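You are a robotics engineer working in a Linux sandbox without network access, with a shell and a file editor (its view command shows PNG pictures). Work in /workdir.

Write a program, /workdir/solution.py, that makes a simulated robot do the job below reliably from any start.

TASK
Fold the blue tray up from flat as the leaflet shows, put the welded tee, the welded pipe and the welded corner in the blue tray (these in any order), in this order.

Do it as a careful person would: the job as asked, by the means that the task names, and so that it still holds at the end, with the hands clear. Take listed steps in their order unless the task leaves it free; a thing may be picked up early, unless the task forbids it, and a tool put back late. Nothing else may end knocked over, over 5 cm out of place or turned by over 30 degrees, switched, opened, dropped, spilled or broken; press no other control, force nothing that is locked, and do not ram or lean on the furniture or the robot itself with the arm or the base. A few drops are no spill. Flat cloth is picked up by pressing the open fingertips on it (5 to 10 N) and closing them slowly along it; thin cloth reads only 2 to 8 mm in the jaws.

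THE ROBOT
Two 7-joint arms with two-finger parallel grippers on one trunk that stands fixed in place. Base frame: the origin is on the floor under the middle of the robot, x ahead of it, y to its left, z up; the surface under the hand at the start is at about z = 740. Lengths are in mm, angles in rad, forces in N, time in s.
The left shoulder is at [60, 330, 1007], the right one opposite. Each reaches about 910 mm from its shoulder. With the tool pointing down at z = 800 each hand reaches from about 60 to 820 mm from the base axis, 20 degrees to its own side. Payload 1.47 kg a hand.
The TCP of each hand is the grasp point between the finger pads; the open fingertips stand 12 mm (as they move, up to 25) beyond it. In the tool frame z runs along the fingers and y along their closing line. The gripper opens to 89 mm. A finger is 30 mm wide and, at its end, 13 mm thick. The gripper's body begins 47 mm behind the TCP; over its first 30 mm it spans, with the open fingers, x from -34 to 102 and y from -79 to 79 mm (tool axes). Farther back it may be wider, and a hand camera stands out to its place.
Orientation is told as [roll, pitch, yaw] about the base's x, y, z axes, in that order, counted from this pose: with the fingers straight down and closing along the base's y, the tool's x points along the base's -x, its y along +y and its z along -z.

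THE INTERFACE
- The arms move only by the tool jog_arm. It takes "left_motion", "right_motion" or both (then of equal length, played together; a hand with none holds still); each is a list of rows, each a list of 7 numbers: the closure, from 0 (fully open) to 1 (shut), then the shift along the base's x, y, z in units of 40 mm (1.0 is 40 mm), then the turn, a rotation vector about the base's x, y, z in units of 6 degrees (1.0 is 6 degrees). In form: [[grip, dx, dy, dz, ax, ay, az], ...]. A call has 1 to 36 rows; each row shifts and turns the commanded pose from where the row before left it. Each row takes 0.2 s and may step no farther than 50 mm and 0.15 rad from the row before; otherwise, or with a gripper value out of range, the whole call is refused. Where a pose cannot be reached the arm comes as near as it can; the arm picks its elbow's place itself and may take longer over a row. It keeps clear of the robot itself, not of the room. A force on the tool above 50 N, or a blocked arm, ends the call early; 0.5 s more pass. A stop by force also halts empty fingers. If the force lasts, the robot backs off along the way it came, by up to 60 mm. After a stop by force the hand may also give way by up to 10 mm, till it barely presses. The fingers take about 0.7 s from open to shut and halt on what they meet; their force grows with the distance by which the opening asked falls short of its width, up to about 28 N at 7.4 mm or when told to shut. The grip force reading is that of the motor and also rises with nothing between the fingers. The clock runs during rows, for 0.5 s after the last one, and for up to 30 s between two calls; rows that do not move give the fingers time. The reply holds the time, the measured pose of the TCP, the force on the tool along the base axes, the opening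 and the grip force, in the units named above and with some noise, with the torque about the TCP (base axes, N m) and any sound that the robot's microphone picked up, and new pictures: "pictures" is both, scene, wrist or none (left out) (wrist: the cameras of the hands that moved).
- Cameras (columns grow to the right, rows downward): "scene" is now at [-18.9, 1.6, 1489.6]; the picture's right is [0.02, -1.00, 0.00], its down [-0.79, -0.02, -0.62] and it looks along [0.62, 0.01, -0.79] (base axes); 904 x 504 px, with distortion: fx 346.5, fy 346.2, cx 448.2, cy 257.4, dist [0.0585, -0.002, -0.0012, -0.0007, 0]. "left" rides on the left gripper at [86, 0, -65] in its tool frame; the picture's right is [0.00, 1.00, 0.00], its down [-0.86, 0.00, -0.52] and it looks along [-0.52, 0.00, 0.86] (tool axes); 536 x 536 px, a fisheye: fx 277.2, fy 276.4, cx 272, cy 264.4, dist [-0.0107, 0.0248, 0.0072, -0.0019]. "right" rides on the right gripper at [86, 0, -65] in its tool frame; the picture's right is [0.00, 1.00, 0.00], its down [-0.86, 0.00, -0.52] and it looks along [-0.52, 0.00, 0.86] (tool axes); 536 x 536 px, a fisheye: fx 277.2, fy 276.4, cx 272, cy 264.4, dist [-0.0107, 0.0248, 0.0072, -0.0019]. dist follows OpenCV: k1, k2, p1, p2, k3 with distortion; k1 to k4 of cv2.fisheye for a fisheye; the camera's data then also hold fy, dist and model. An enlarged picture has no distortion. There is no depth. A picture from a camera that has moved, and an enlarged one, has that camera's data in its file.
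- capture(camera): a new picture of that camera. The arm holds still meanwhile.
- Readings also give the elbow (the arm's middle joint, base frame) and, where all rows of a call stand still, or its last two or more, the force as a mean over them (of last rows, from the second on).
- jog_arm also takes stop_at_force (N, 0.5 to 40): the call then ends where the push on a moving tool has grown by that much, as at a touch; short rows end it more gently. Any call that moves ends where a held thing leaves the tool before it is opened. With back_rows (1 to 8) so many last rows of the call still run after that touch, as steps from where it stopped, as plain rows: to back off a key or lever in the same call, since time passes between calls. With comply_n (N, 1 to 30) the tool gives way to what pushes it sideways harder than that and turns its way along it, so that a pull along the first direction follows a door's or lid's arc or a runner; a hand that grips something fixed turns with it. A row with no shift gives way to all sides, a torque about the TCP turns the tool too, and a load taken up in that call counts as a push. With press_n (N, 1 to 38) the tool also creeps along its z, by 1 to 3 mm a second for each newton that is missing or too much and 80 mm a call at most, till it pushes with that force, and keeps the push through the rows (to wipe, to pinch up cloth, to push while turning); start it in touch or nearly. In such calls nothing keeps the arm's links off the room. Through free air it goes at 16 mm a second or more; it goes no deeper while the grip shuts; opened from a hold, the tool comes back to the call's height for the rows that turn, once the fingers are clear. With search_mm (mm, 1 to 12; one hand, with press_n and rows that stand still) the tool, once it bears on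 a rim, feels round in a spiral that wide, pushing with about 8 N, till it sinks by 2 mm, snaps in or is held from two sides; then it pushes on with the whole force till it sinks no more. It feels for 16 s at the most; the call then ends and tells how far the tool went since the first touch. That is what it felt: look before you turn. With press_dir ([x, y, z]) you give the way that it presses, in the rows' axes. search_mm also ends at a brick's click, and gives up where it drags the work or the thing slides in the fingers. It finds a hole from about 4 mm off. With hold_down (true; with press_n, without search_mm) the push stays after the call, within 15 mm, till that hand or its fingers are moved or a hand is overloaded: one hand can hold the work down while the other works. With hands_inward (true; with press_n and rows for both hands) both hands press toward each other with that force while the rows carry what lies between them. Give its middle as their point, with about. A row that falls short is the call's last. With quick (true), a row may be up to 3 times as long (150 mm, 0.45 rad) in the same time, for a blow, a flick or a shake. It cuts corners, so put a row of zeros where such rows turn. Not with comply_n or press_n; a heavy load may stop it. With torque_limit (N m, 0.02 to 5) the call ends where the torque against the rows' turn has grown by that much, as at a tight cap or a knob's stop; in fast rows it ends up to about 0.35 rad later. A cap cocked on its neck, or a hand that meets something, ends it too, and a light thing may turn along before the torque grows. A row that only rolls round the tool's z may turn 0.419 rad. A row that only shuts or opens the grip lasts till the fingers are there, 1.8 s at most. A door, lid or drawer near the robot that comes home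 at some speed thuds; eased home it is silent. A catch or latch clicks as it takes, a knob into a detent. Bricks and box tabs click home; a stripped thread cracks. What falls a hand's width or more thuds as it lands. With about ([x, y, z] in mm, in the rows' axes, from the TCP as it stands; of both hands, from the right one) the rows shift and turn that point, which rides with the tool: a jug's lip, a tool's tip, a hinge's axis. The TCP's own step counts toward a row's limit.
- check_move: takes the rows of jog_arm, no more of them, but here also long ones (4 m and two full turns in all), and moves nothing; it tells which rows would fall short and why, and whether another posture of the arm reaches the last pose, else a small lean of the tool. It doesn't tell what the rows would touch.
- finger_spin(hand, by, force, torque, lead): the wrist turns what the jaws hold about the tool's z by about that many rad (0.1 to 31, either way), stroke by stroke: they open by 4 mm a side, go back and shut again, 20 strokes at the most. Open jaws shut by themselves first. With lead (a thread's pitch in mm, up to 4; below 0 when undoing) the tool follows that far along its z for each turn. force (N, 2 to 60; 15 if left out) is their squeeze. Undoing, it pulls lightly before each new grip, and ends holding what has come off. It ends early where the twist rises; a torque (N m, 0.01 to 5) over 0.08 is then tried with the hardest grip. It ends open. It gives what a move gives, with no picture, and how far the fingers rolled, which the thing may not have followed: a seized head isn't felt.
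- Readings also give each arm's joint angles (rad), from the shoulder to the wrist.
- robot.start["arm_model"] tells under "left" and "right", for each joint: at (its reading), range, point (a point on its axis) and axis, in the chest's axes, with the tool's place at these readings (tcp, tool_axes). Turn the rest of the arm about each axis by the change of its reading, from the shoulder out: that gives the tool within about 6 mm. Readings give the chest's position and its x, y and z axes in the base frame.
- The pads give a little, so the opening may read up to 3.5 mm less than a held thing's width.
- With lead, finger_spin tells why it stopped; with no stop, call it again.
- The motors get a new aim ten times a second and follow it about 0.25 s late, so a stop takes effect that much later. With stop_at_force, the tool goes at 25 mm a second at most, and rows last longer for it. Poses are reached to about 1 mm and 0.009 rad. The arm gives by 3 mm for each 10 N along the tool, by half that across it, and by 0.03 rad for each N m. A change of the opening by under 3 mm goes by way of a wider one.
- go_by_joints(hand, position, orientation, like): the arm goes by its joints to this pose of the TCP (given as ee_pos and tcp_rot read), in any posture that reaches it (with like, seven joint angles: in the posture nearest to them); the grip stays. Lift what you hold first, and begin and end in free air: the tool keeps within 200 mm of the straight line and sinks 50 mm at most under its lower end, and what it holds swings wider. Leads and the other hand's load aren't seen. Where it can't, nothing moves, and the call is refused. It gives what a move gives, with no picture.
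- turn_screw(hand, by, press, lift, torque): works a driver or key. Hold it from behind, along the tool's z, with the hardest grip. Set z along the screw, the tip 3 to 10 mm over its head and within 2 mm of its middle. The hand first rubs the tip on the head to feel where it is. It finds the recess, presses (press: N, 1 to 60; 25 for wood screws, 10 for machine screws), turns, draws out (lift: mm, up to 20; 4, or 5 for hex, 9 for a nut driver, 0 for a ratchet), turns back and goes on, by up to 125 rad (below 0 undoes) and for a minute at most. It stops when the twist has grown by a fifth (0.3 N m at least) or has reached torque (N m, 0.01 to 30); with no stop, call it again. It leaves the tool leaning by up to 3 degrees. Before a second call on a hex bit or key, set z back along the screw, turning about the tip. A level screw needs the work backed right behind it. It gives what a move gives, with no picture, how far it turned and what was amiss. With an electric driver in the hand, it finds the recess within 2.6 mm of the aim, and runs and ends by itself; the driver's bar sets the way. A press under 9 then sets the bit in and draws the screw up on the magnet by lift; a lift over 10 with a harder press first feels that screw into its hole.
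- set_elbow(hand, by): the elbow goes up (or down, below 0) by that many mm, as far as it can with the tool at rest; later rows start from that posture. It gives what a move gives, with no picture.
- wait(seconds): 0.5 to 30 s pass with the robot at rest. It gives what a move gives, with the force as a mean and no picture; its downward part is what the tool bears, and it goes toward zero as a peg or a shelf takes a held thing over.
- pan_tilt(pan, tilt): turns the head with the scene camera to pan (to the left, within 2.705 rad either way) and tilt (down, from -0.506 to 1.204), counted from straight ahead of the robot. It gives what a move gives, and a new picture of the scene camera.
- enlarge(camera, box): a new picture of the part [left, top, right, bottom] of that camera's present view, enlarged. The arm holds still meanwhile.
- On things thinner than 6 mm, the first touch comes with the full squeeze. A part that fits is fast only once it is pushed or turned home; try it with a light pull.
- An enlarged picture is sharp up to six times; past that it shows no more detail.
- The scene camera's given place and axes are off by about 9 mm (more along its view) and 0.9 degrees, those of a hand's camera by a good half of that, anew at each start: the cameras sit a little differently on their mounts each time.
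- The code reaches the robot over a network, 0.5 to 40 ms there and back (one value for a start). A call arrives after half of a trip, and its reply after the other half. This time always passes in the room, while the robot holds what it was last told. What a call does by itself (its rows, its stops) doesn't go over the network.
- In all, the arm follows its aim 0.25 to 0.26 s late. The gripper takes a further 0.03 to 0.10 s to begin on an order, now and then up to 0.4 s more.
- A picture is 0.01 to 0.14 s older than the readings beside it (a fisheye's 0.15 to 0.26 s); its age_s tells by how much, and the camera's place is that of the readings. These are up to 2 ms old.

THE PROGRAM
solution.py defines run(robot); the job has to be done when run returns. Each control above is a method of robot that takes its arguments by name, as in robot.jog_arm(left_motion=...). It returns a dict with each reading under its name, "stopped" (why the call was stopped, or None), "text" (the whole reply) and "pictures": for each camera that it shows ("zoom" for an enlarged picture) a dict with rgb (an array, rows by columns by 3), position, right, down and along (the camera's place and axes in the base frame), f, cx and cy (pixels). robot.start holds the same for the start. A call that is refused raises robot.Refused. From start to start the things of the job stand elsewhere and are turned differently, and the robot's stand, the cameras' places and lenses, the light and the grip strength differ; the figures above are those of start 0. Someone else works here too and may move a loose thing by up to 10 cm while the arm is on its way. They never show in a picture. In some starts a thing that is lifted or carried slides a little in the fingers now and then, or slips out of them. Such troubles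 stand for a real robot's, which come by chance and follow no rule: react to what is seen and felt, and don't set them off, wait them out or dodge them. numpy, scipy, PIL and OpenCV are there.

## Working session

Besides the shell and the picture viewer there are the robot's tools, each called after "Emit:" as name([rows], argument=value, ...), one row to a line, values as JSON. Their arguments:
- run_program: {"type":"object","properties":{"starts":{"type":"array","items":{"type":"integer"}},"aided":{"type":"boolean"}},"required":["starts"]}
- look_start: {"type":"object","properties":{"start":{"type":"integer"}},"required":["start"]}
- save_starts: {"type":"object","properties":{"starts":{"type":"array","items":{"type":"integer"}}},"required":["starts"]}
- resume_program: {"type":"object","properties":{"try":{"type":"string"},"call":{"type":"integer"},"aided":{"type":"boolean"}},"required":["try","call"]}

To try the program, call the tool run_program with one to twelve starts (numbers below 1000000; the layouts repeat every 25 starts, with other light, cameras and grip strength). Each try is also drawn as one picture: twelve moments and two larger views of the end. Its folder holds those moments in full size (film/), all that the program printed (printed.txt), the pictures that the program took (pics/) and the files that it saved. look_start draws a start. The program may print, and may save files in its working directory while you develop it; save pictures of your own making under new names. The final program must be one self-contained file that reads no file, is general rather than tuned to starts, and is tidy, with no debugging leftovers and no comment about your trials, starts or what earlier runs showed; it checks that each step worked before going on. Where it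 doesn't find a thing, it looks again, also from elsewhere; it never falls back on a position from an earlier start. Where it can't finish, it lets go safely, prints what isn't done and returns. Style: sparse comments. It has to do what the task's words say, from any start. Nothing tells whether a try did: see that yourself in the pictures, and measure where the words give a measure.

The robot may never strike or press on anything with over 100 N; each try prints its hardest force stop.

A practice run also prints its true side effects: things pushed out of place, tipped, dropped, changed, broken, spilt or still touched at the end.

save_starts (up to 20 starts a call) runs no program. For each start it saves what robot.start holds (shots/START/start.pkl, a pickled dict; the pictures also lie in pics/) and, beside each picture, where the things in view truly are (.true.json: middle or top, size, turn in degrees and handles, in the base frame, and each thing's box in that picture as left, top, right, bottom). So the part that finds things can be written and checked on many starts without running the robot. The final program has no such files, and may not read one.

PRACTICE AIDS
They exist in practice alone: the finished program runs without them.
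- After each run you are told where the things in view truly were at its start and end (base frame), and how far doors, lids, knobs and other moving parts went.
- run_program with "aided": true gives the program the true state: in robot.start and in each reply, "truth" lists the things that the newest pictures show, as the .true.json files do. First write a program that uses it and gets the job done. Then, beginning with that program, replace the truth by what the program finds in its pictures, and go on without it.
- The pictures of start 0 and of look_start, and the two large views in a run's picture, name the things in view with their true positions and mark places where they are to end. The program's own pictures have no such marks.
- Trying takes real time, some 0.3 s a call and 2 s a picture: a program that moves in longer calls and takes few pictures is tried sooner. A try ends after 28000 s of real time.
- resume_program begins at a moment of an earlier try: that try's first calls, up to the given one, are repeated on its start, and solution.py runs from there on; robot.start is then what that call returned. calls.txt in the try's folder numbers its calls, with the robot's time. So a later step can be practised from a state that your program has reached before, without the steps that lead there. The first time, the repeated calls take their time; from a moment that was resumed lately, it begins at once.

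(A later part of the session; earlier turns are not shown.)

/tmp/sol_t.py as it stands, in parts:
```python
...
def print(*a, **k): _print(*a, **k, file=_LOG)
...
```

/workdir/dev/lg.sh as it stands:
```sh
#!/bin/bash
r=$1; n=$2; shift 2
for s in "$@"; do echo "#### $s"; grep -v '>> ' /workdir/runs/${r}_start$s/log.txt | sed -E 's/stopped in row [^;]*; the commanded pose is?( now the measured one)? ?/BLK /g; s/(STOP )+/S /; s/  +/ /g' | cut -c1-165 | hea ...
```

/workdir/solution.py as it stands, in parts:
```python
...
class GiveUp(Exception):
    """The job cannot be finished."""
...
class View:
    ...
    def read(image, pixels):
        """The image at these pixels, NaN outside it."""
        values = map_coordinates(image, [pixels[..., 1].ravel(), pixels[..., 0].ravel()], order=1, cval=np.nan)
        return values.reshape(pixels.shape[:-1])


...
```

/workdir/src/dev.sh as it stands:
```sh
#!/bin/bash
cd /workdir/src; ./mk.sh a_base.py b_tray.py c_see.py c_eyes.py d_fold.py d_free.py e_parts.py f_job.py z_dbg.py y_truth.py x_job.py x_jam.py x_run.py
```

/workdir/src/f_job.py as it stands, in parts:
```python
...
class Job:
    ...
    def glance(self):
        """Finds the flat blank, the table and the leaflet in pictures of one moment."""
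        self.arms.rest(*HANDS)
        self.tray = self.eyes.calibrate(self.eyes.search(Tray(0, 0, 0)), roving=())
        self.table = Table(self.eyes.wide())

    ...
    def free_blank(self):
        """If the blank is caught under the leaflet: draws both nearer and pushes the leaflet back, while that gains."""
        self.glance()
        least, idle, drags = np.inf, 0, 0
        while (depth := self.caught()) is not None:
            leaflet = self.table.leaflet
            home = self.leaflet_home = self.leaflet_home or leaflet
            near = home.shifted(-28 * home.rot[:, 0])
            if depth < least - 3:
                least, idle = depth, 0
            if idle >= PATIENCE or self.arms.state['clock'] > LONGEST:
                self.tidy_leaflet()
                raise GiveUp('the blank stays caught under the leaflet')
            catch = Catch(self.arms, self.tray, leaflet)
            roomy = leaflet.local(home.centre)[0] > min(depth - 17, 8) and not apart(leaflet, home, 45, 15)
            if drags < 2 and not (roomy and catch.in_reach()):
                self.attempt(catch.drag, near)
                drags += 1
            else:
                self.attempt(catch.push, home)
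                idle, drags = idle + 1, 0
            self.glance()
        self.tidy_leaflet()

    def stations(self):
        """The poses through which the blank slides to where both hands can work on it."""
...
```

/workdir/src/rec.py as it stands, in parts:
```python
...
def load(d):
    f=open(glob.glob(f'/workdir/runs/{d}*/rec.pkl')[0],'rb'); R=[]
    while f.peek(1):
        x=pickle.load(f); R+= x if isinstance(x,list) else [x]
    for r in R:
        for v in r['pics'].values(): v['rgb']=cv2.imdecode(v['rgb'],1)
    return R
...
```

Emit:
run_program(starts=[69,67,68,50], aided=true)

```text
start 69: the program ran to its end; ended at 2216 s after 1095 calls; force stops 6, the hardest at 50 N; side effects: none; picture: runs/097_start69/film.png
truly, at the start (base frame, mm): blue tray middle [666.0, -18.0, 742.0], turned 92.0 degrees; welded tee middle [434.0, 114.0, 758.0], turned 158.0 degrees; blue tray inside top [662.0, -18.0, 744.0], turned 92.0 degrees; welded pipe middle [454.0, -385.0, 760.0], turned -40.0 degrees; welded corner middle [608.0, -392.0, 758.0], turned -89.0 degrees; blue tray right back ear middle [565.0, 114.0, 742.0], turned to -0.0 degrees (shut 90.0, open 0.0); blue tray back wall middle [567.0, -21.0, 742.0], turned to 0.0 degrees (shut 90.0, open 0.0); blue tray right outer wall middle [661.0, 122.0, 742.0], turned to -0.0 degrees (shut 90.0, open 0.0); blue tray right wall top middle [660.0, 157.0, 742.0], turned to -0.0 degrees (shut 90.0, open 0.0); blue tray right inner wall middle [659.0, 191.0, 742.0], turned to -0.0 degrees (shut 90.0, open 0.0); blue tray left back ear middle [573.0, -155.0, 742.0], turned to 0.0 degrees (shut 90.0, open 0.0); blue tray right front ear middle [758.0, 120.0, 744.0], turned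 to 1.3 degrees (shut 90.0, open 0.0); blue tray left inner wall middle [672.0, -227.0, 742.0], turned to -0.0 degrees (shut 90.0, open 0.0); blue tray front wall middle [764.0, -15.0, 743.0], turned to -0.3 degrees (shut 90.0, open 0.0); blue tray left wall top middle [671.0, -192.0, 742.0], turned to -0.0 degrees (shut 90.0, open 0.0); blue tray left outer wall middle [670.0, -158.0, 742.0], turned to -0.0 degrees (shut 90.0, open 0.0)
truly, at the end (base frame, mm): blue tray middle [702.0, 143.0, 743.0], turned 59.0 degrees; welded tee middle [434.0, 114.0, 758.0], turned 158.0 degrees; blue tray inside top [699.0, 145.0, 744.0], turned 59.0 degrees; welded pipe middle [454.0, -385.0, 760.0], turned -40.0 degrees; welded corner middle [608.0, -392.0, 758.0], turned -89.0 degrees; blue tray right back ear middle [688.0, 308.0, 744.0], turned to -0.2 degrees (shut 90.0, open 0.0); long apron middle [604.0, -751.0, 767.0], turned 0.0 degrees; blue tray back wall middle [618.0, 193.0, 743.0], turned to 0.1 degrees (shut 90.0, open 0.0); long apron middle [604.0, -797.0, 767.0], turned 0.0 degrees
truly, parts that move: blue tray right back ear turns from 90 (shut) to 0 (open) degrees: -0 at the start, -0.4 to 0.5 on the way, -0.2 at the end; blue tray back wall turns from 90 (shut) to 0 (open) degrees: 0 at the start, -0.1 to 1.1 on the way, 0.1 at the end; blue tray right outer wall turns from 90 (shut) to 0 (open) degrees: -0 at the start, -0.8 to 0.6 on the way, -0.5 at the end; blue tray right wall top turns from 90 (shut) to 0 (open) degrees: -0 at the start, -0.4 to -0 on the way, -0.2 at the end; blue tray right inner wall turns from 90 (shut) to 0 (open) degrees: -0 at the start, -0.2 to -0 on the way, -0.2 at the end; blue tray left back ear turns from 90 (shut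) to 0 (open) degrees: 0 at the start, 0 to 1.4 on the way, 0.7 at the end; blue tray right front ear turns from 90 (shut) to 0 (open) degrees: 1.3 at the start, -1.2 to 1.3 on the way, 0.3 at the end; blue tray left inner wall turns from 90 (shut) to 0 (open) degrees: -0 at the start, -0.1 to 0.1 on the way, -0 at the end
Not done: folding the tray, the tee, the pipe, the corner (the blank stays caught under the leaflet).

start 67: the program ran to its end; ended at 1142 s after 827 calls; force stops 4, the hardest at 50 N; side effects: ws tee on the floor; picture: runs/097_start67/film.png
truly, at the start (base frame, mm): blue tray middle [648.0, -38.0, 742.0], turned 92.0 degrees; welded tee middle [398.0, 223.0, 758.0], turned -177.0 degrees; blue tray inside top [644.0, -38.0, 744.0], turned 92.0 degrees; welded pipe middle [533.0, -443.0, 760.0], turned -131.0 degrees; welded corner middle [479.0, -256.0, 758.0], turned -11.0 degrees; blue tray right back ear middle [546.0, 93.0, 744.0], turned to -0.0 degrees (shut 90.0, open 0.0); blue tray left back ear middle [556.0, -177.0, 742.0], turned to 0.4 degrees (shut 90.0, open 0.0); blue tray left inner wall middle [655.0, -247.0, 742.0], turned to -0.0 degrees (shut 90.0, open 0.0); blue tray right wall top middle [641.0, 136.0, 743.0], turned to -0.4 degrees (shut 90.0, open 0.0); blue tray back wall middle [550.0, -42.0, 743.0], turned to 1.2 degrees (shut 90.0, open 0.0); blue tray right outer wall middle [643.0, 102.0, 743.0], turned to -0.4 degrees (shut 90.0, open 0.0); blue tray right inner wall middle [640.0, 171.0, 743.0], turned to -0.6 degrees (shut 90.0, open 0.0); blue tray left wall top middle [654.0, -213.0, 742.0], turned to -0.0 degrees (shut 90.0, open 0.0); blue tray left outer wall middle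 [653.0, -178.0, 742.0], turned to 0.4 degrees (shut 90.0, open 0.0); blue tray right front ear middle [739.0, 100.0, 744.0], turned to -0.2 degrees (shut 90.0, open 0.0); blue tray left front ear middle [749.0, -170.0, 742.0], turned to 0.0 degrees (shut 90.0, open 0.0)
truly, at the end (base frame, mm): blue tray middle [373.0, 95.0, 742.0], turned 122.0 degrees; welded tee middle [-863.0, 706.0, 18.0], turned 75.0 degrees; blue tray inside top [369.0, 93.0, 743.0], turned 122.0 degrees; welded pipe middle [533.0, -443.0, 760.0], turned -131.0 degrees; welded corner middle [479.0, -256.0, 758.0], turned -11.0 degrees; leaflet middle [562.0, 225.0, 873.0], turned -60.0 degrees; blue tray right front ear middle [382.0, 261.0, 742.0], turned to 0.0 degrees (shut 90.0, open 0.0); blue tray right inner wall middle [260.0, 272.0, 742.0], turned to 0.1 degrees (shut 90.0, open 0.0); blue tray right wall top middle [279.0, 243.0, 742.0], turned to 0.1 degrees (shut 90.0, open 0.0); blue tray right outer wall middle [298.0, 213.0, 742.0], turned to -0.0 degrees (shut 90.0, open 0.0); blue tray front wall middle [456.0, 148.0, 742.0], turned to 0.1 degrees (shut 90.0, open 0.0); long apron middle [554.0, -801.0, 767.0], turned 0.0 degrees
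truly, parts that move: blue tray right back ear turns from 90 (shut) to 0 (open) degrees: -0 at the start, -0.7 to 1.4 on the way, 0.1 at the end; blue tray left back ear turns from 90 (shut) to 0 (open) degrees: 0.4 at the start, -0 to 1.7 on the way, 0.3 at the end; blue tray left inner wall turns from 90 (shut) to 0 (open) degrees: -0 at the start, -0.1 to 0.2 on the way, 0.1 at the end; blue tray right wall top turns from 90 (shut) to 0 (open) degrees: -0.4 at the start, -0.5 to 0.4 on the way, 0.1 at the end; blue tray back wall turns from 90 (shut) to 0 (open) degrees: 1.2 at the start, -0.5 to 1.4 on the way, -0.3 at the end; blue tray right outer wall turns from 90 (shut) to 0 (open) degrees: -0.4 at the start, -1 to 0.8 on the way, -0 at the end; blue tray right inner wall turns from 90 (shut) to 0 (open) degrees: -0.6 at the start, -0.6 to 0.4 on the way, 0.1 at the end; blue tray left wall top turns from 90 (shut) to 0 (open) degrees: -0 at the start, -0 to 0.3 on the way, 0.1 at the end
Not done: folding the tray, the tee, the pipe, the corner (the blank could not be slid to a place to fold it).

start 68: the program ran to its end; ended at 1560 s after 857 calls; force stops 25, the hardest at 50 N; side effects: none; picture: runs/097_start68/film.png
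truly, at the start (base frame, mm): blue tray middle [551.0, 49.0, 742.0], turned -149.0 degrees; welded tee middle [564.0, 349.0, 758.0], turned -109.0 degrees; blue tray inside top [554.0, 45.0, 744.0], turned -149.0 degrees; welded pipe middle [452.0, -275.0, 760.0], turned 109.0 degrees; welded corner middle [572.0, -144.0, 758.0], turned 118.0 degrees; blue tray left front ear middle [617.0, 201.0, 742.0], turned to 0.1 degrees (shut 90.0, open 0.0); blue tray front wall middle [501.0, 133.0, 742.0], turned to 0.6 degrees (shut 90.0, open 0.0); blue tray left wall top middle [701.0, 139.0, 744.0], turned to -0.0 degrees (shut 90.0, open 0.0); blue tray left inner wall middle [731.0, 157.0, 745.0], turned to -0.0 degrees (shut 90.0, open 0.0); blue tray left outer wall middle [671.0, 121.0, 743.0], turned to 1.6 degrees (shut 90.0, open 0.0); blue tray right back ear middle [486.0, -104.0, 742.0], turned to -0.0 degrees (shut 90.0, open 0.0); blue tray right inner wall middle [372.0, -59.0, 742.0], turned to -0.0 degrees (shut 90.0, open 0.0); blue tray right wall top middle [402.0, -41.0, 742.0], turned to -0.0 degrees (shut 90.0, open 0.0); blue tray right outer wall middle [431.0, -23.0, 742.0], turned to -0.0 degrees (shut 90.0, open 0.0); blue tray back wall middle [602.0, -35.0, 742.0], turned to -1.4 degrees (shut 90.0, open 0.0); blue tray right front ear middle [386.0, 62.0, 742.0], turned to 0.0 degrees (shut 90.0, open 0.0)
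truly, at the end (base frame, mm): blue tray middle [725.0, -494.0, 743.0], turned 70.0 degrees; welded tee middle [599.0, 388.0, 758.0], turned -105.0 degrees; blue tray inside top [721.0, -492.0, 744.0], turned 70.0 degrees; welded pipe middle [679.0, 231.0, 760.0], turned 153.0 degrees; welded corner middle [659.0, 311.0, 758.0], turned 57.0 degrees; leaflet middle [414.0, -585.0, 873.0], turned 156.0 degrees; blue tray left back ear middle [588.0, -587.0, 746.0], turned to 3.8 degrees (shut 90.0, open 0.0); blue tray back wall middle [632.0, -460.0, 743.0], turned to 0.1 degrees (shut 90.0, open 0.0); blue tray right back ear middle [680.0, -334.0, 742.0], turned to 0.3 degrees (shut 90.0, open 0.0); blue tray left outer wall middle [677.0, -625.0, 746.0], turned to 4.7 degrees (shut 90.0, open 0.0); blue tray left wall top middle [665.0, -658.0, 749.0], turned to -0.1 degrees (shut 90.0, open 0.0); blue tray left inner wall middle [653.0, -690.0, 752.0], turned to -0.1 degrees (shut 90.0, open 0.0); blue tray right outer wall middle [772.0, -362.0, 742.0], turned to 0.5 degrees (shut 90.0, open 0.0); blue tray right wall top middle [784.0, -329.0, 742.0], turned to 0.2 degrees (shut 90.0, open 0.0)
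truly, parts that move: blue tray left front ear turns from 90 (shut) to 0 (open) degrees: 0.1 at the start, -0.5 to 0.3 on the way, -0.1 at the end; blue tray front wall turns from 90 (shut) to 0 (open) degrees: 0.6 at the start, -0.3 to 1 on the way, 0.4 at the end; blue tray left wall top turns from 90 (shut) to 0 (open) degrees: -0 at the start, -0.7 to 0.3 on the way, -0.1 at the end; blue tray left inner wall turns from 90 (shut) to 0 (open) degrees: -0 at the start, -0.4 to 0.1 on the way, -0.1 at the end; blue tray left outer wall turns from 90 (shut) to 0 (open) degrees: 1.6 at the start, 0.8 to 5.8 on the way, 4.7 at the end; blue tray right back ear turns from 90 (shut) to 0 (open) degrees: -0 at the start, -0.3 to 3.3 on the way, 0.3 at the end; blue tray right inner wall turns from 90 (shut) to 0 (open) degrees: -0 at the start, -0.4 to 0.9 on the way, 0.2 at the end; blue tray right wall top turns from 90 (shut) to 0 (open) degrees: -0 at the start, -0.7 to 1.7 on the way, 0.2 at the end
Not done: folding the tray, the tee, the pipe, the corner (the blank could not be slid to a place to fold it).

start 50: the program ran to its end; ended at 1317 s after 640 calls; force stops 11, the hardest at 50 N; side effects: none; picture: runs/097_start50/film.png
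truly, at the start (base frame, mm): blue tray middle [618.0, -36.0, 743.0], turned 74.0 degrees; welded tee middle [564.0, 298.0, 758.0], turned 31.0 degrees; blue tray inside top [614.0, -35.0, 744.0], turned 74.0 degrees; welded pipe middle [548.0, -401.0, 760.0], turned -156.0 degrees; welded corner middle [609.0, -439.0, 758.0], turned -97.0 degrees; blue tray back wall middle [524.0, -9.0, 742.0], turned to 0.0 degrees (shut 90.0, open 0.0); blue tray left inner wall middle [561.0, -237.0, 744.0], turned to -0.0 degrees (shut 90.0, open 0.0); blue tray left back ear middle [488.0, -139.0, 743.0], turned to -0.0 degrees (shut 90.0, open 0.0); blue tray left wall top middle [571.0, -204.0, 744.0], turned to -0.0 degrees (shut 90.0, open 0.0); blue tray right back ear middle [562.0, 120.0, 742.0], turned to 0.4 degrees (shut 90.0, open 0.0); blue tray left outer wall middle [580.0, -171.0, 744.0], turned to -0.3 degrees (shut 90.0, open 0.0); blue tray right outer wall middle [656.0, 99.0, 742.0], turned to 0.2 degrees (shut 90.0, open 0.0); blue tray left front ear middle [675.0, -192.0, 744.0], turned to -0.0 degrees (shut 90.0, open 0.0); blue tray right wall top middle [666.0, 133.0, 742.0], turned to 0.0 degrees (shut 90.0, open 0.0)
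truly, at the end (base frame, mm): blue tray middle [474.0, 43.0, 741.0], turned 90.0 degrees; welded tee middle [474.0, 98.0, 761.0], turned 90.0 degrees; blue tray inside top [470.0, 43.0, 743.0], turned 90.0 degrees; welded pipe middle [475.0, 43.0, 763.0], turned -59.0 degrees; welded corner middle [476.0, -11.0, 761.0], turned 0.0 degrees; blue tray right wall top middle [474.0, 148.0, 805.0], turned to 78.4 degrees (shut 90.0, open 0.0); blue tray right outer wall middle [474.0, 152.0, 773.0], turned to 89.6 degrees (shut 90.0, open 0.0); blue tray right back ear middle [435.0, 148.0, 774.0], turned to 89.6 degrees (shut 90.0, open 0.0); blue tray right inner wall middle [474.0, 145.0, 775.0], turned to 100.8 degrees (shut 90.0, open 0.0); blue tray right front ear middle [513.0, 148.0, 774.0], turned to 89.6 degrees (shut 90.0, open 0.0); long apron middle [604.0, -751.0, 767.0], turned 0.0 degrees; long apron middle [604.0, -797.0, 767.0], turned 0.0 degrees; blue tray left wall top middle [475.0, -62.0, 805.0], turned to 84.5 degrees (shut 90.0, open 0.0)
truly, parts that move: blue tray back wall turns from 90 (shut) to 0 (open) degrees: 0 at the start, 0 to 137.4 on the way, 86.2 at the end; blue tray left inner wall turns from 90 (shut) to 0 (open) degrees: -0 at the start, -0 to 131.4 on the way, 94.8 at the end; blue tray left back ear turns from 90 (shut) to 0 (open) degrees: -0 at the start, -3.6 to 153.7 on the way, 89.5 at the end; blue tray left wall top turns from 90 (shut) to 0 (open) degrees: -0 at the start, -0.3 to 85.4 on the way, 84.5 at the end; blue tray right back ear turns from 90 (shut) to 0 (open) degrees: 0.4 at the start, -3.6 to 152.7 on the way, 89.6 at the end; blue tray left outer wall turns from 90 (shut) to 0 (open) degrees: -0.3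 at the start, -0.3 to 90.4 on the way, 89.5 at the end; blue tray right outer wall turns from 90 (shut) to 0 (open) degrees: 0.2 at the start, -0.5 to 90.5 on the way, 89.6 at the end; blue tray left front ear turns from 90 (shut) to 0 (open) degrees: -0 at the start, -5.6 to 153.2 on the way, 89.5 at the end
   inside corner/None(478 -13 360) tee/0(476 100 180) pipe/None(477 44 226)
```

```bash
cd /workdir; for s in 69 67 68; do dev/lg.sh 097 400 $s | grep -v 'hand gap' | grep -E '^(#|==|S ==|BLK ==| ?[0-9]+ t=|S [0-9]|BLK|push|drag|put_back|S push|S drag)' | cut -c1-135 | head -42; done; dev/lg.sh 097 400 50 | grep -E '==|leaflet' | cut -c1-200 | head -14
```

```text
#### 69
== 11 t=13 T 653 -19 1 L 783 -80 15 w:43@111 e:47@192 | true T 665 -17 2
== 32 t=51 T 638 -23 3 L 770 -81 17 w:42@112 e:46@192 | true T 652 -21 3
 56 t=103 P [-78 51 2] [ 8 4 36] F [ -6 157 13] [-24 1 10] T 660 -19 3 L 793 -79 17 w:42@116 e:46@193 
 84 t=226 P [-79 50 2] [14 3 39] F [ 4 154 12] [-23 0 12] T 664 -19 2 L 804 -81 18 w:39@127 e:45@194 
 110 t=352 P [-79 49 2] [16 3 37] F [ 10 152 12] [-26 -1 11] T 665 -19 2 L 813 -80 18 w:31@137 e:37@194 
 132 t=476 P [-80 49 2] [18 4 38] F [ 16 151 12] [-26 -1 11] T 667 -19 2 L 820 -80 19 w:30@142 e:36@195 
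 148 t=616 P [-80 49 2] [17 3 38] F [ 21 150 12] [-25 -2 11] T 668 -19 2 L 826 -78 19 w:25@147 e:31@195 
 164 t=741 P [-82 49 2] [18 2 39] F [ 24 150 12] [-25 -2 12] T 670 -19 2 L 831 -77 20 w:24@149 e:31@194 
== 200 t=864 T 665 -27 1 L 834 -90 21 w:23@156 e:32@196 | true T 674 -17 1
== 221 t=904 T 620 -9 0 L 790 -73 21 w:24@157 e:33@193 | true T 630 1 0
== 242 t=939 T 612 -5 0 L 782 -71 21 w:25@157 e:34@194 | true T 621 5 0
 268 t=990 P [-53 29 2] [ 8 2 38] F [ -7 160 12] [-25 -1 10] T 629 8 -1 L 799 -53 22 w:25@152 e:35@193 
S == 303 t=1054 T 659 82 -10 L 842 0 17 w:14@160 e:27@191 | true T 679 102 -15
== 324 t=1098 T 665 116 -20 L 847 12 15 w:18@155 e:38@188 | true T 686 132 -24
== 345 t=1143 T 644 103 -24 L 839 -6 16 w:11@154 e:37@184 | true T 673 118 -27
S 375 t=1195 P [-54 -91 2] [ 0 -3 34] F [ 96 214 13] [0 0 0] T 718 156 -35 
S == 406 t=1231 T 744 189 -43 L 881 22 0 w:30@155 e:56@189 | true T 757 194 -44
== 427 t=1277 T 670 103 -28 L 852 -20 12 w:17@155 e:42@186 | true T 698 120 -31
== 448 t=1318 T 672 109 -27 L 852 -13 13 w:20@155 e:45@187 | true T 697 128 -30
BLK 475 t=1369 P [ -46 -103 0] [-1 -1 38] F [110 201 12] [0 0 0] T 741 172 -39 L 884 6 5 w:39@163 e:65@197 
BLK == 511 t=1411 T 750 184 -42 L 880 11 0 w:36@161 e:61@193 | true T 762 188 -43
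== 532 t=1456 T 650 97 -27 L 836 -32 14 w:18@163 e:42@191 | true T 682 109 -29
== 553 t=1501 T 667 103 -26 L 849 -21 14 w:21@158 e:46@189 | true T 693 120 -29
 581 t=1551 P [ -45 -102 0] [-7 -5 43] F [105 195 13] [0 1 0] T 736 161 -38 L 883 0 6 w:37@162 e:64@196 
== 616 t=1589 T 746 175 -41 L 880 5 1 w:36@161 e:62@193 | true T 759 182 -43
== 638 t=1628 T 694 128 -33 L 865 -16 8 w:20@161 e:45@190 | true T 724 140 -35
== 660 t=1674 T 665 111 -27 L 848 -18 14 w:21@162 e:46@191 | true T 693 122 -29
 690 t=1725 P [ -47 -100 2] [-4 -3 39] F [106 198 11] [1 0 0] T 735 162 -38 L 882 1 6 w:37@161 e:64@196 
BLK == 722 t=1762 T 745 176 -41 L 880 7 1 w:36@161 e:61@193 | true T 759 183 -43
== 743 t=1807 T 654 99 -26 L 841 -27 15 w:21@163 e:46@192 | true T 683 111 -28
== 764 t=1850 T 658 102 -25 L 843 -18 16 w:23@160 e:48@190 | true T 684 118 -27
 796 t=1902 P [ -48 -101 2] [ 3 2 35] F [101 201 13] [0 1 0] T 727 160 -36 L 877 1 8 w:40@163 e:66@197 
== 825 t=1936 T 743 179 -40 L 878 11 2 w:37@161 e:63@196 | true T 755 185 -41
== 846 t=1975 T 638 95 -24 L 824 -26 17 w:26@162 e:51@192 | true T 661 105 -26
== 867 t=2011 T 656 101 -23 L 841 -12 17 w:24@157 e:49@189 | true T 678 121 -26
S 898 t=2063 P [-48 -95 2] [-6 -4 42] F [100 209 14] [0 0 0] T 715 159 -34 
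== 925 t=2094 T 739 187 -40 L 878 21 2 w:35@159 e:60@192 | true T 754 194 -41
== 946 t=2134 T 661 107 -27 L 839 -23 15 w:30@162 e:55@193 | true T 682 115 -28
== 967 t=2167 T 686 125 -29 L 855 -9 12 w:30@159 e:55@191 | true T 704 138 -31
== 988 t=2206 T 682 130 -29 L 852 -3 12 w:30@158 e:55@191 | true T 702 143 -31
#### 67
== 10 t=11 T 642 -40 2 L 737 12 13 w:43@-53 e:45@90 i:1@191 | true T 648 -38 2
== 31 t=52 T 629 -41 4 L 722 15 16 w:43@-52 e:45@90 i:1@191 | true T 634 -37 4
 59 t=103 P [-84 49 2] [ 2 -2 37] F [ 1 58 17] [-24 1 13] T 651 -31 4 L 745 25 15 w:42@-53 e:44@84 
== 113 t=191 T 665 -26 3 L 763 25 13 w:39@-49 e:40@88 | true T 669 -23 3
== 134 t=232 T 630 -38 5 L 726 16 16 w:39@-48 e:40@89 | true T 635 -35 6
 160 t=287 P [-66 57 1] [ 9 2 37] F [ 1 63 19] [-21 2 14] T 640 -32 5 L 738 22 15 w:37@-48 e:39@89 
S == 205 t=357 T 564 13 16 L 625 0 26 f:34@66 w:96@5 e:97@163 e:61@-111 o:45@169 s:43@205 i:43@208 o:1@-79 | true T 438 76 15 wall=6
== 226 t=395 T 364 115 31 | true T 373 95 32
#### 68
== 11 t=14 T 546 53 -59 L 719 -116 6 e:46@162 o:33@201 s:38@207 i:46@208 | true T 551 49 -59
== 32 t=55 T 535 52 -58 L 708 -117 7 e:48@162 o:35@201 s:40@207 i:49@208 | true T 540 48 -59
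 56 t=108 P [ 4 -21 3] [ 8 2 37] F [ -8 153 13] [-23 1 10] T 554 52 -60 
BLK 90 t=240 P [ 4 -23 3] [18 4 36] F [ 3 152 12] [-24 0 10] T 568 51 -61 
BLK BLK 137 t=376 P [ 4 -26 3] [18 5 38] F [ 14 149 13] [-25 -1 13] T 581 49 -62 
BLK BLK == 195 t=475 T 590 54 -62 L 760 -126 9 w:2@117 e:54@159 o:46@199 s:51@205 i:72@207 | true T 595 51 -63
== 216 t=509 T 543 67 -64 L 711 -119 9 w:2@118 e:55@159 o:48@199 s:54@205 i:78@207 | true T 547 65 -64
 242 t=560 P [ 22 -37 3] [10 3 36] F [ -8 151 13] [-24 1 13] T 561 69 -65 
== 330 t=744 T 598 80 -69 L 768 -118 12 e:57@156 o:56@197 s:62@202 i:120@205 | true T 603 79 -69
== 351 t=784 T 554 94 -69 L 724 -105 12 w:0@118 e:58@156 o:58@197 s:64@201 i:122@204 | true T 558 94 -70
== 372 t=820 T 566 41 -68 L 747 -187 16 w:8@180 e:67@186 | true T 573 12 -70
S 397 t=871 P [ 40 205 3] [ 0 -2 2] F [17 73 13] [ 0 -1 0] T 682 -108 83 
S == 423 t=901 T 643 -199 64 L 616 -457 -33 w:4@128 e:62@150 o:62@196 s:69@201 i:127@203 | true T 640 -218 62
S drag: BLK 
== 438 t=937 T 599 -261 45 L 503 -472 -45 f:28@181 w:27@121 e:88@123 o:93@181 s:100@183 i:159@184 | true T 596 -278 42
S drag: BLK 
== 453 t=972 T 604 -350 19 L 437 -500 -45 f:125@174 w:81@107 e:132@77 o:196@157 s:202@150 i:254@136 | true T 621 -369 16
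 481 t=1023 P [-205 239 0] [-12 5 37] F [-198 -275 14] [ 0 -1 0] T 693 -466 -4 L 406 -731 82 f:408@-195 o:473@-190 s:480@-191 i:539@-19
== 518 t=1064 T 711 -503 -13 | true T 715 -506 -13
== 10 t=11 T 614 -28 -16 L 748 -88 -1 w:18@105 e:23@160 | true T 618 -36 -16
== 30 t=49 T 600 -28 -14 L 737 -85 0 w:17@108 e:22@160 | true T 605 -36 -15
BLK S == 134 t=310 T 641 39 -11 L 797 -9 1 | true T 644 37 -11
== 155 t=356 T 591 -5 -8 L 797 -9 1 | true T 594 -9 -8
== 174 t=409 T 591 -5 -8 L 748 -85 -1 | true T 594 -9 -8
 parts corner/None(575 -432 171) tee/0(566 299 120) pipe/None(548 -400 17) front 370 leaflet 752 -88 -0.5
 parts corner/None(575 -432 171) tee/0(601 368 129) pipe/None(548 -400 128) front 370 leaflet 752 -87 -1.0
 parts corner/None(575 -432 171) tee/0(601 368 128) pipe/None(547 -400 21) front 370 leaflet 752 -88 -0.5
 parts corner/None(577 -430 169) tee/0(600 367 128) pipe/None(549 -400 125) front 369 leaflet 752 -88 -0.5
 parts tee/0(599 367 127) corner/None(610 -437 261) front 369 leaflet 752 -88 -0.5
 parts corner/None(610 -437 261) front 369 leaflet 752 -88 -0.5
 parts front 369 leaflet 752 -88 -0.5
```

```bash
cd /workdir; for r in 075 076 077 078 079 080 081 083 085 086 088 092 093; do d=$(ls -d runs/${r}_* | head -1); echo "--- $(ls -d runs/${r}_* | tr '\n' ' ' | sed 's/runs\///g')"; grep -E '^\s*"""' $d/solution.py | sort -u > /tmp/$r.txt; grep -E '^\s*"""' solution.py | sort -u | comm -13 - /tmp/$r.txt | grep -iE 'leaflet|blank|lift|tilt|tug|board' | cut -c1-150 | head -4; sed -n '/^def MAIN/,$p' $d/solution.py | tail -n 7 | cut -c1-170; done 2>&1 | head -130
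```

```text
--- 075_start0 
        arms.move('right', poker('right', face + way * d, way, 25), *STILL * 4, step=3)
        rel(arms, d)
        if norm(arms.force('right')) > 40: break
    arms.call('wait', seconds=20); rel(arms, 'wait')
    arms.move('right', poker('right', face - way * 25, way, 25), poker('right', face - way * 25 + UP * 130, way, 25))
    lift_off(arms, 'left'); arms.rest(*HANDS); rel(arms, 'end')
    shot('end', [vec(650, -30, 740)], 250)
--- 076_start0 
        arms.move('right', poker('right', face + way * d, way, 25), *STILL * 4, step=3)
        rel(arms, d)
        if norm(arms.force('right')) > 40: break
    arms.call('wait', seconds=20); rel(arms, 'wait')
    arms.move('right', poker('right', face - way * 25, way, 25), poker('right', face - way * 25 + UP * 130, way, 25))
    lift_off(arms, 'left'); arms.rest(*HANDS); rel(arms, 'end')
    topview(job, 'top1.png')
--- 077_start0 077_start3 077_start4 077_start8 077_start9 
        now = -arms.force(push) @ way
        if i >= 7: rel(arms, '%.0f' % d)
        if i > 8 and now < 5: break
        d += np.clip(0.6 * (f - now), -5, 7)
    arms.move(push, face(d, 16, 0), face(d - 30, 20), step=5); arms.move(push, face(d - 30, 140))
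    lift_off(arms, pinh); arms.rest(*HANDS); rel(arms, 'end')
    topview(job, 'top1.png')
--- 078_start0 078_start4 078_start8 078_start9 
    """One hand presses on the blank and draws it out from under the leaflet, the other holds the leaflet back."""
    """The blank's rim points that lie behind the leaflet's foot, or nearly so, in the leaflet's axes."""
    arms.rest(*HANDS); job.eyes.turn_head(0, 0.9)
    tray = job.eyes.search(Tray(0, 0, 0))
    view = job.eyes.wide(); table = Table(view); tray = fit_tray(climb(tray, [view], (8, 4, 2)), [view]); l = table.leaflet
    print(show(tray), l.centre, l.yaw, 'deep', under(tray, l, 50)[:, 0].max()); rel(arms)
    job.attempt(tug, arms, tray, l, table)
    arms.rest(*HANDS); rel(arms, 'end'); arms.call('wait', seconds=10); rel(arms, 'end')
    topview(job, 'top1.png')
--- 079_start0 079_start4 079_start8 079_start9 
    """An open hand that bears against the leaflet's foot with both fingertips."""
        shift = keep - fence.where()
        lateral = hh_f @ side
        steer(arms, {fh: (shift, -back * (F + fh_f @ back)), hh: (back * (shift @ back), back * (F + 3 - hh_f @ back) + UP * (13 - hh_f[2]) - side * np.clip(lateral - np.
        if i > 7: arms.call('wait', seconds=10)
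        t, _ = rel(arms, F); print('      hook in blank', t.local(hook.where()) - slot)
        if norm((t.local(hook.where()) - slot)[:2]) > 30: break
    arms.withdraw(); arms.rest(*HANDS); rel(arms, 'end')
--- 080_start0 080_start4 080_start8 080_start9 
    """An open hand that bears against the leaflet's foot with both fingertips."""
        shift = keep - fence.where()
        way = (fence.where() - hook.where()) * (1, 1, 0); way /= norm(way)
        steer(arms, {fh: (shift, -way * (F + fh_f @ way)), hh: (way * (shift @ way), way * (F + 3 - hh_f @ way) + UP * (15 - hh_f[2]))})
        if i > 7: arms.call('wait', seconds=10)
        t, _ = rel(arms, F); print('      hook in blank', t.local(hook.where()) - slot, arms.width(hh))
        if norm((t.local(hook.where()) - slot)[:2]) > 25: break
    arms.withdraw(); arms.rest(*HANDS); rel(arms, 'end')
--- 081_start0 081_start4 081_start8 081_start9 
    """One hand holds the leaflet back, the other catches the floor's slots and draws the blank out from under it."""
    """The blank's rim points that lie behind the leaflet's foot, or nearly so, in the leaflet's axes."""
    """The blank, moved to where a close view shows the two slots at one end of its floor."""
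    """The hand for the slots, the hand for the leaflet, and where along the leaflet's foot that one bears."""
        tray = job.eyes.search(Tray(0, 0, 0))
        view = job.eyes.wide(); table = Table(view); tray = fit_tray(climb(tray, [view], (8, 4, 2)), [view]); l = table.leaflet; home = home or l
        print(show(tray)[:20], l.centre, l.yaw, 'deep', under(tray, l, 150)[:, 0].max()); rel(arms)
        if not len(under(tray, l)): break
        job.attempt(tug, arms, job.eyes, tray, table, home)
    arms.rest(*HANDS); rel(arms, 'end')
    topview(job, 'top1.png')
--- 083_start0 083_start18 083_start19 
    """One hand holds the leaflet back, the other catches the floor's slots and draws the blank out from under it."""
    """The blank's rim points that lie behind the leaflet's foot, or nearly so, in the leaflet's axes."""
    """The blank, moved to where a close view shows the two slots at one end of its floor."""
    """The hand for the slots, the hand for the leaflet, and where along the leaflet's foot that one bears."""
    for name, p in (('panel', spot), ('floor', t.at(0, 0, 0))):
        arms.move(hand, e.pose(p + UP * 120), e.pose(p + UP * 15)); arms.settle(hand)
        for f in (3, 10, 20, 30, 40, 30, 10, 3):
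            arms.move(hand, e.pose(p + UP * 3.5 - arms.give(hand, UP * f)), *STILL * 4, step=3)
            print(name, np.round(e.where() - p, 2).tolist(), arms.force(hand))
        arms.move(hand, e.pose(p + UP * 120))
    arms.rest(hand); rel(arms)
--- 085_start21 085_start3 
    """One hand holds the leaflet back, the other catches the floor's slots and draws the blank out from under it."""
    """The blank's rim points that lie behind the leaflet's foot, or nearly so, in the leaflet's axes."""
    """The blank, moved to where a close view shows the two slots at one end of its floor."""
    """The hand for the slots, the hand for the leaflet, and where along the leaflet's foot that one bears."""
    arms.move('left', (c + (-40, 170, 160), R, None), (c + (10, 140, 92), R, None), *STILL * 2)
    ims = [job.eyes.around('left', [l.at(0, 210, 0), l.at(193, 210, 0), l.at(135, 210, 265)], 30).picture['rgb'],
           job.eyes.around('left', [l.at(0, 210, 0), l.at(50, 210, 10)], 25).picture['rgb']]
    cv2.imwrite('side.png', np.hstack([cv2.resize(i, (i.shape[1] * 500 // i.shape[0], 500)) for i in ims])[..., ::-1])
    for k, v in TRUTH.items():
        if 'foot_top_z' in v and not k.startswith(('welded', 'long')): print('    ', k, v['centre'], v['foot_top_z'], v['tilt'])
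    print(job.eyes.zoom('left', np.array([c, c + 10])).place - c)
--- 086_start0 086_start22 086_start4 086_start9 
        """How far both fingers can slide away from the leaflet on the blank."""
        """Where the blank may be taken, the best place first."""
    """One hand holds the leaflet back, the other draws the blank out from under it, by its slots or by friction."""
    """The blank's rim points that lie behind the leaflet's foot, or nearly so, in the leaflet's axes."""
        job.tray = job.eyes.search(Tray(0, 0, 0)); table = Table(job.eyes.wide())
        tray, l = truth_now(job.eyes, table.leaflet); table.leaflet = l; home = home or l; job.tray = tray
        print('==', arms.n, 't=%.0f' % arms.state['clock'], state(tray, l))
        if not len(under(tray, l, 3)) or k == 3: break
        LAST[1] = 6
        job.attempt(tug, arms, job.eyes, tray, table, home)
    topview(job, 'top1.png')
--- 088_start0 088_start22 088_start8 088_start9 
        """How far both fingers can slide away from the leaflet on the blank."""
        """Pulls square to the leaflet, with the hands in line, and steers it toward where it stood at first."""
        """Where the blank may be taken, the best place first."""
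        """Where the holding hand stands against the leaflet's foot for a pull along that line."""
    for k in range(4):
        job.glance(); tray, l = job.tray, job.table.leaflet; home = home or l
        print('==', arms.n, 't=%.0f' % arms.state['clock'], state(tray, l), '| true', state(*truth_now(job.eyes)))
        topview(job, 'top%d.png' % k)
        if not len(under(tray, l, 3)) or k == 3: break
        LAST[1] = 10
        job.attempt(tug, arms, job.eyes, tray, job.table, home)
--- 092_start21 092_start22 092_start3 092_start9 
        """How far both fingers can slide away from the leaflet on the blank."""
        """Pulls as square to the leaflet as a line between the holding fingers allows, while the blank swings round."""
        """Where the blank may be taken, the best place first."""
        """Where the holding hand stands at the leaflet's foot."""
    arms.rest(*HANDS)
    g = High(arms, job.eyes, tray, job.table, home)
    def go(): g.take_hold(); g.draw(); g.let_go()
    job.attempt(go)
    job.glance(); tray, l = job.tray, job.table.leaflet
    print('==', arms.n, 't=%.0f' % arms.state['clock'], state(tray, l), '| true', state(*truth_now(job.eyes)))
    topview(job, 'top01.png')
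--- 093_start21 093_start22 093_start4 093_start8 
        """How far both fingers can slide away from the leaflet on the blank."""
        """Pulls square to the leaflet while the blank swings round; gently while it jolts."""
        """Where the blank may be taken, and with which finger; the best place first."""
        """Where the holding hand stands at the leaflet's foot."""
        pinched = len(under(tray, l, 3))
```

```bash
cd /workdir; cat runs/085_start21/log.txt | cut -c1-160 | head -30; cat runs/083_start19/log.txt | cut -c1-160 | head -8; python3 - <<'E'
import json,glob
for s in (3,8,9,4,0,1):
    f=sorted(glob.glob('/workdir/shots/%d/pics/*scene*.true.json'%s)+glob.glob('/workdir/shots/%d/*scene*.true.json'%s))
    d=json.load(open(f[0]))
    d=d if isinstance(d,list) else d.get('things',d)
    for t in d:
        if 'leaflet' in str(t.get('name')): print(s,t)
E
```

```text
6  t=10 l [440.  459.8 260.2] [0 0 0] r [ 440.1 -460.2  260. ] [0 0 0] | T 600 113 -70 L 743 -13 -2 | e11:49 o1:38 s1:43 i1:97
     blue tray [600.0, 113.0, 743.0] [740.0, 746.0] 1
     leaflet [837.0, -17.0, 873.0] [740.0, 1005.0] 0
[ 49.7 237.7 118. ]
7  t=12 l [440.2 460.  259.8] [0 0 1] r [ 440.3 -460.   259.9] [ 0  0 -1] | T 665 -17 2
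     blue tray [665.0, -17.0, 742.0] [740.0, 744.0] 0
         ~~~~~~~~~~~~~~^^^^^^^
  File "solution.py", line 1675, in MAIN
    ov = overlaps(t, l); print({n: np.round(p).astype(int).tolist() for n, p in ov.items()})
  File "solution.py", line 1655, in overlaps
    p = l.local(s)[:, :2]
        ^^^^^^^
3 {'name': 'leaflet', 'centre': [792.0, -156.0, 873.0], 'size': [420.0, 193.0, 265.0], 'yaw': -94.0, 'tilt': 0, 'foot_top_z': [740.0, 1005.0], 'box': [329, 76, 507, 217]}
```

View /workdir/runs/085_start21/side.png

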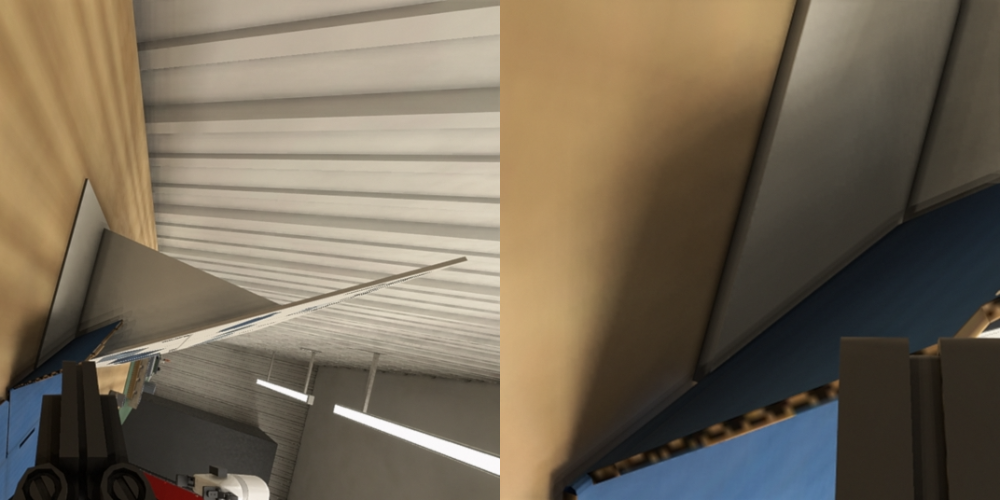

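```bash
cd /workdir; python3 - <<'E'
p='src/f_job.py'; s=open(p).read()
s=s.replace('''                idle, drags = idle + 1, 0
            self.glance()
''','''                idle, drags = idle + 1, 0
            self.glance()
            if not self.table.leaflet:
                raise GiveUp('the leaflet is out of sight and may still hold the blank')
''')
open(p,'w').write(s)
E
src/dev.sh; cp solution.py dev/sol_098.py
```

```text
(no output)
```

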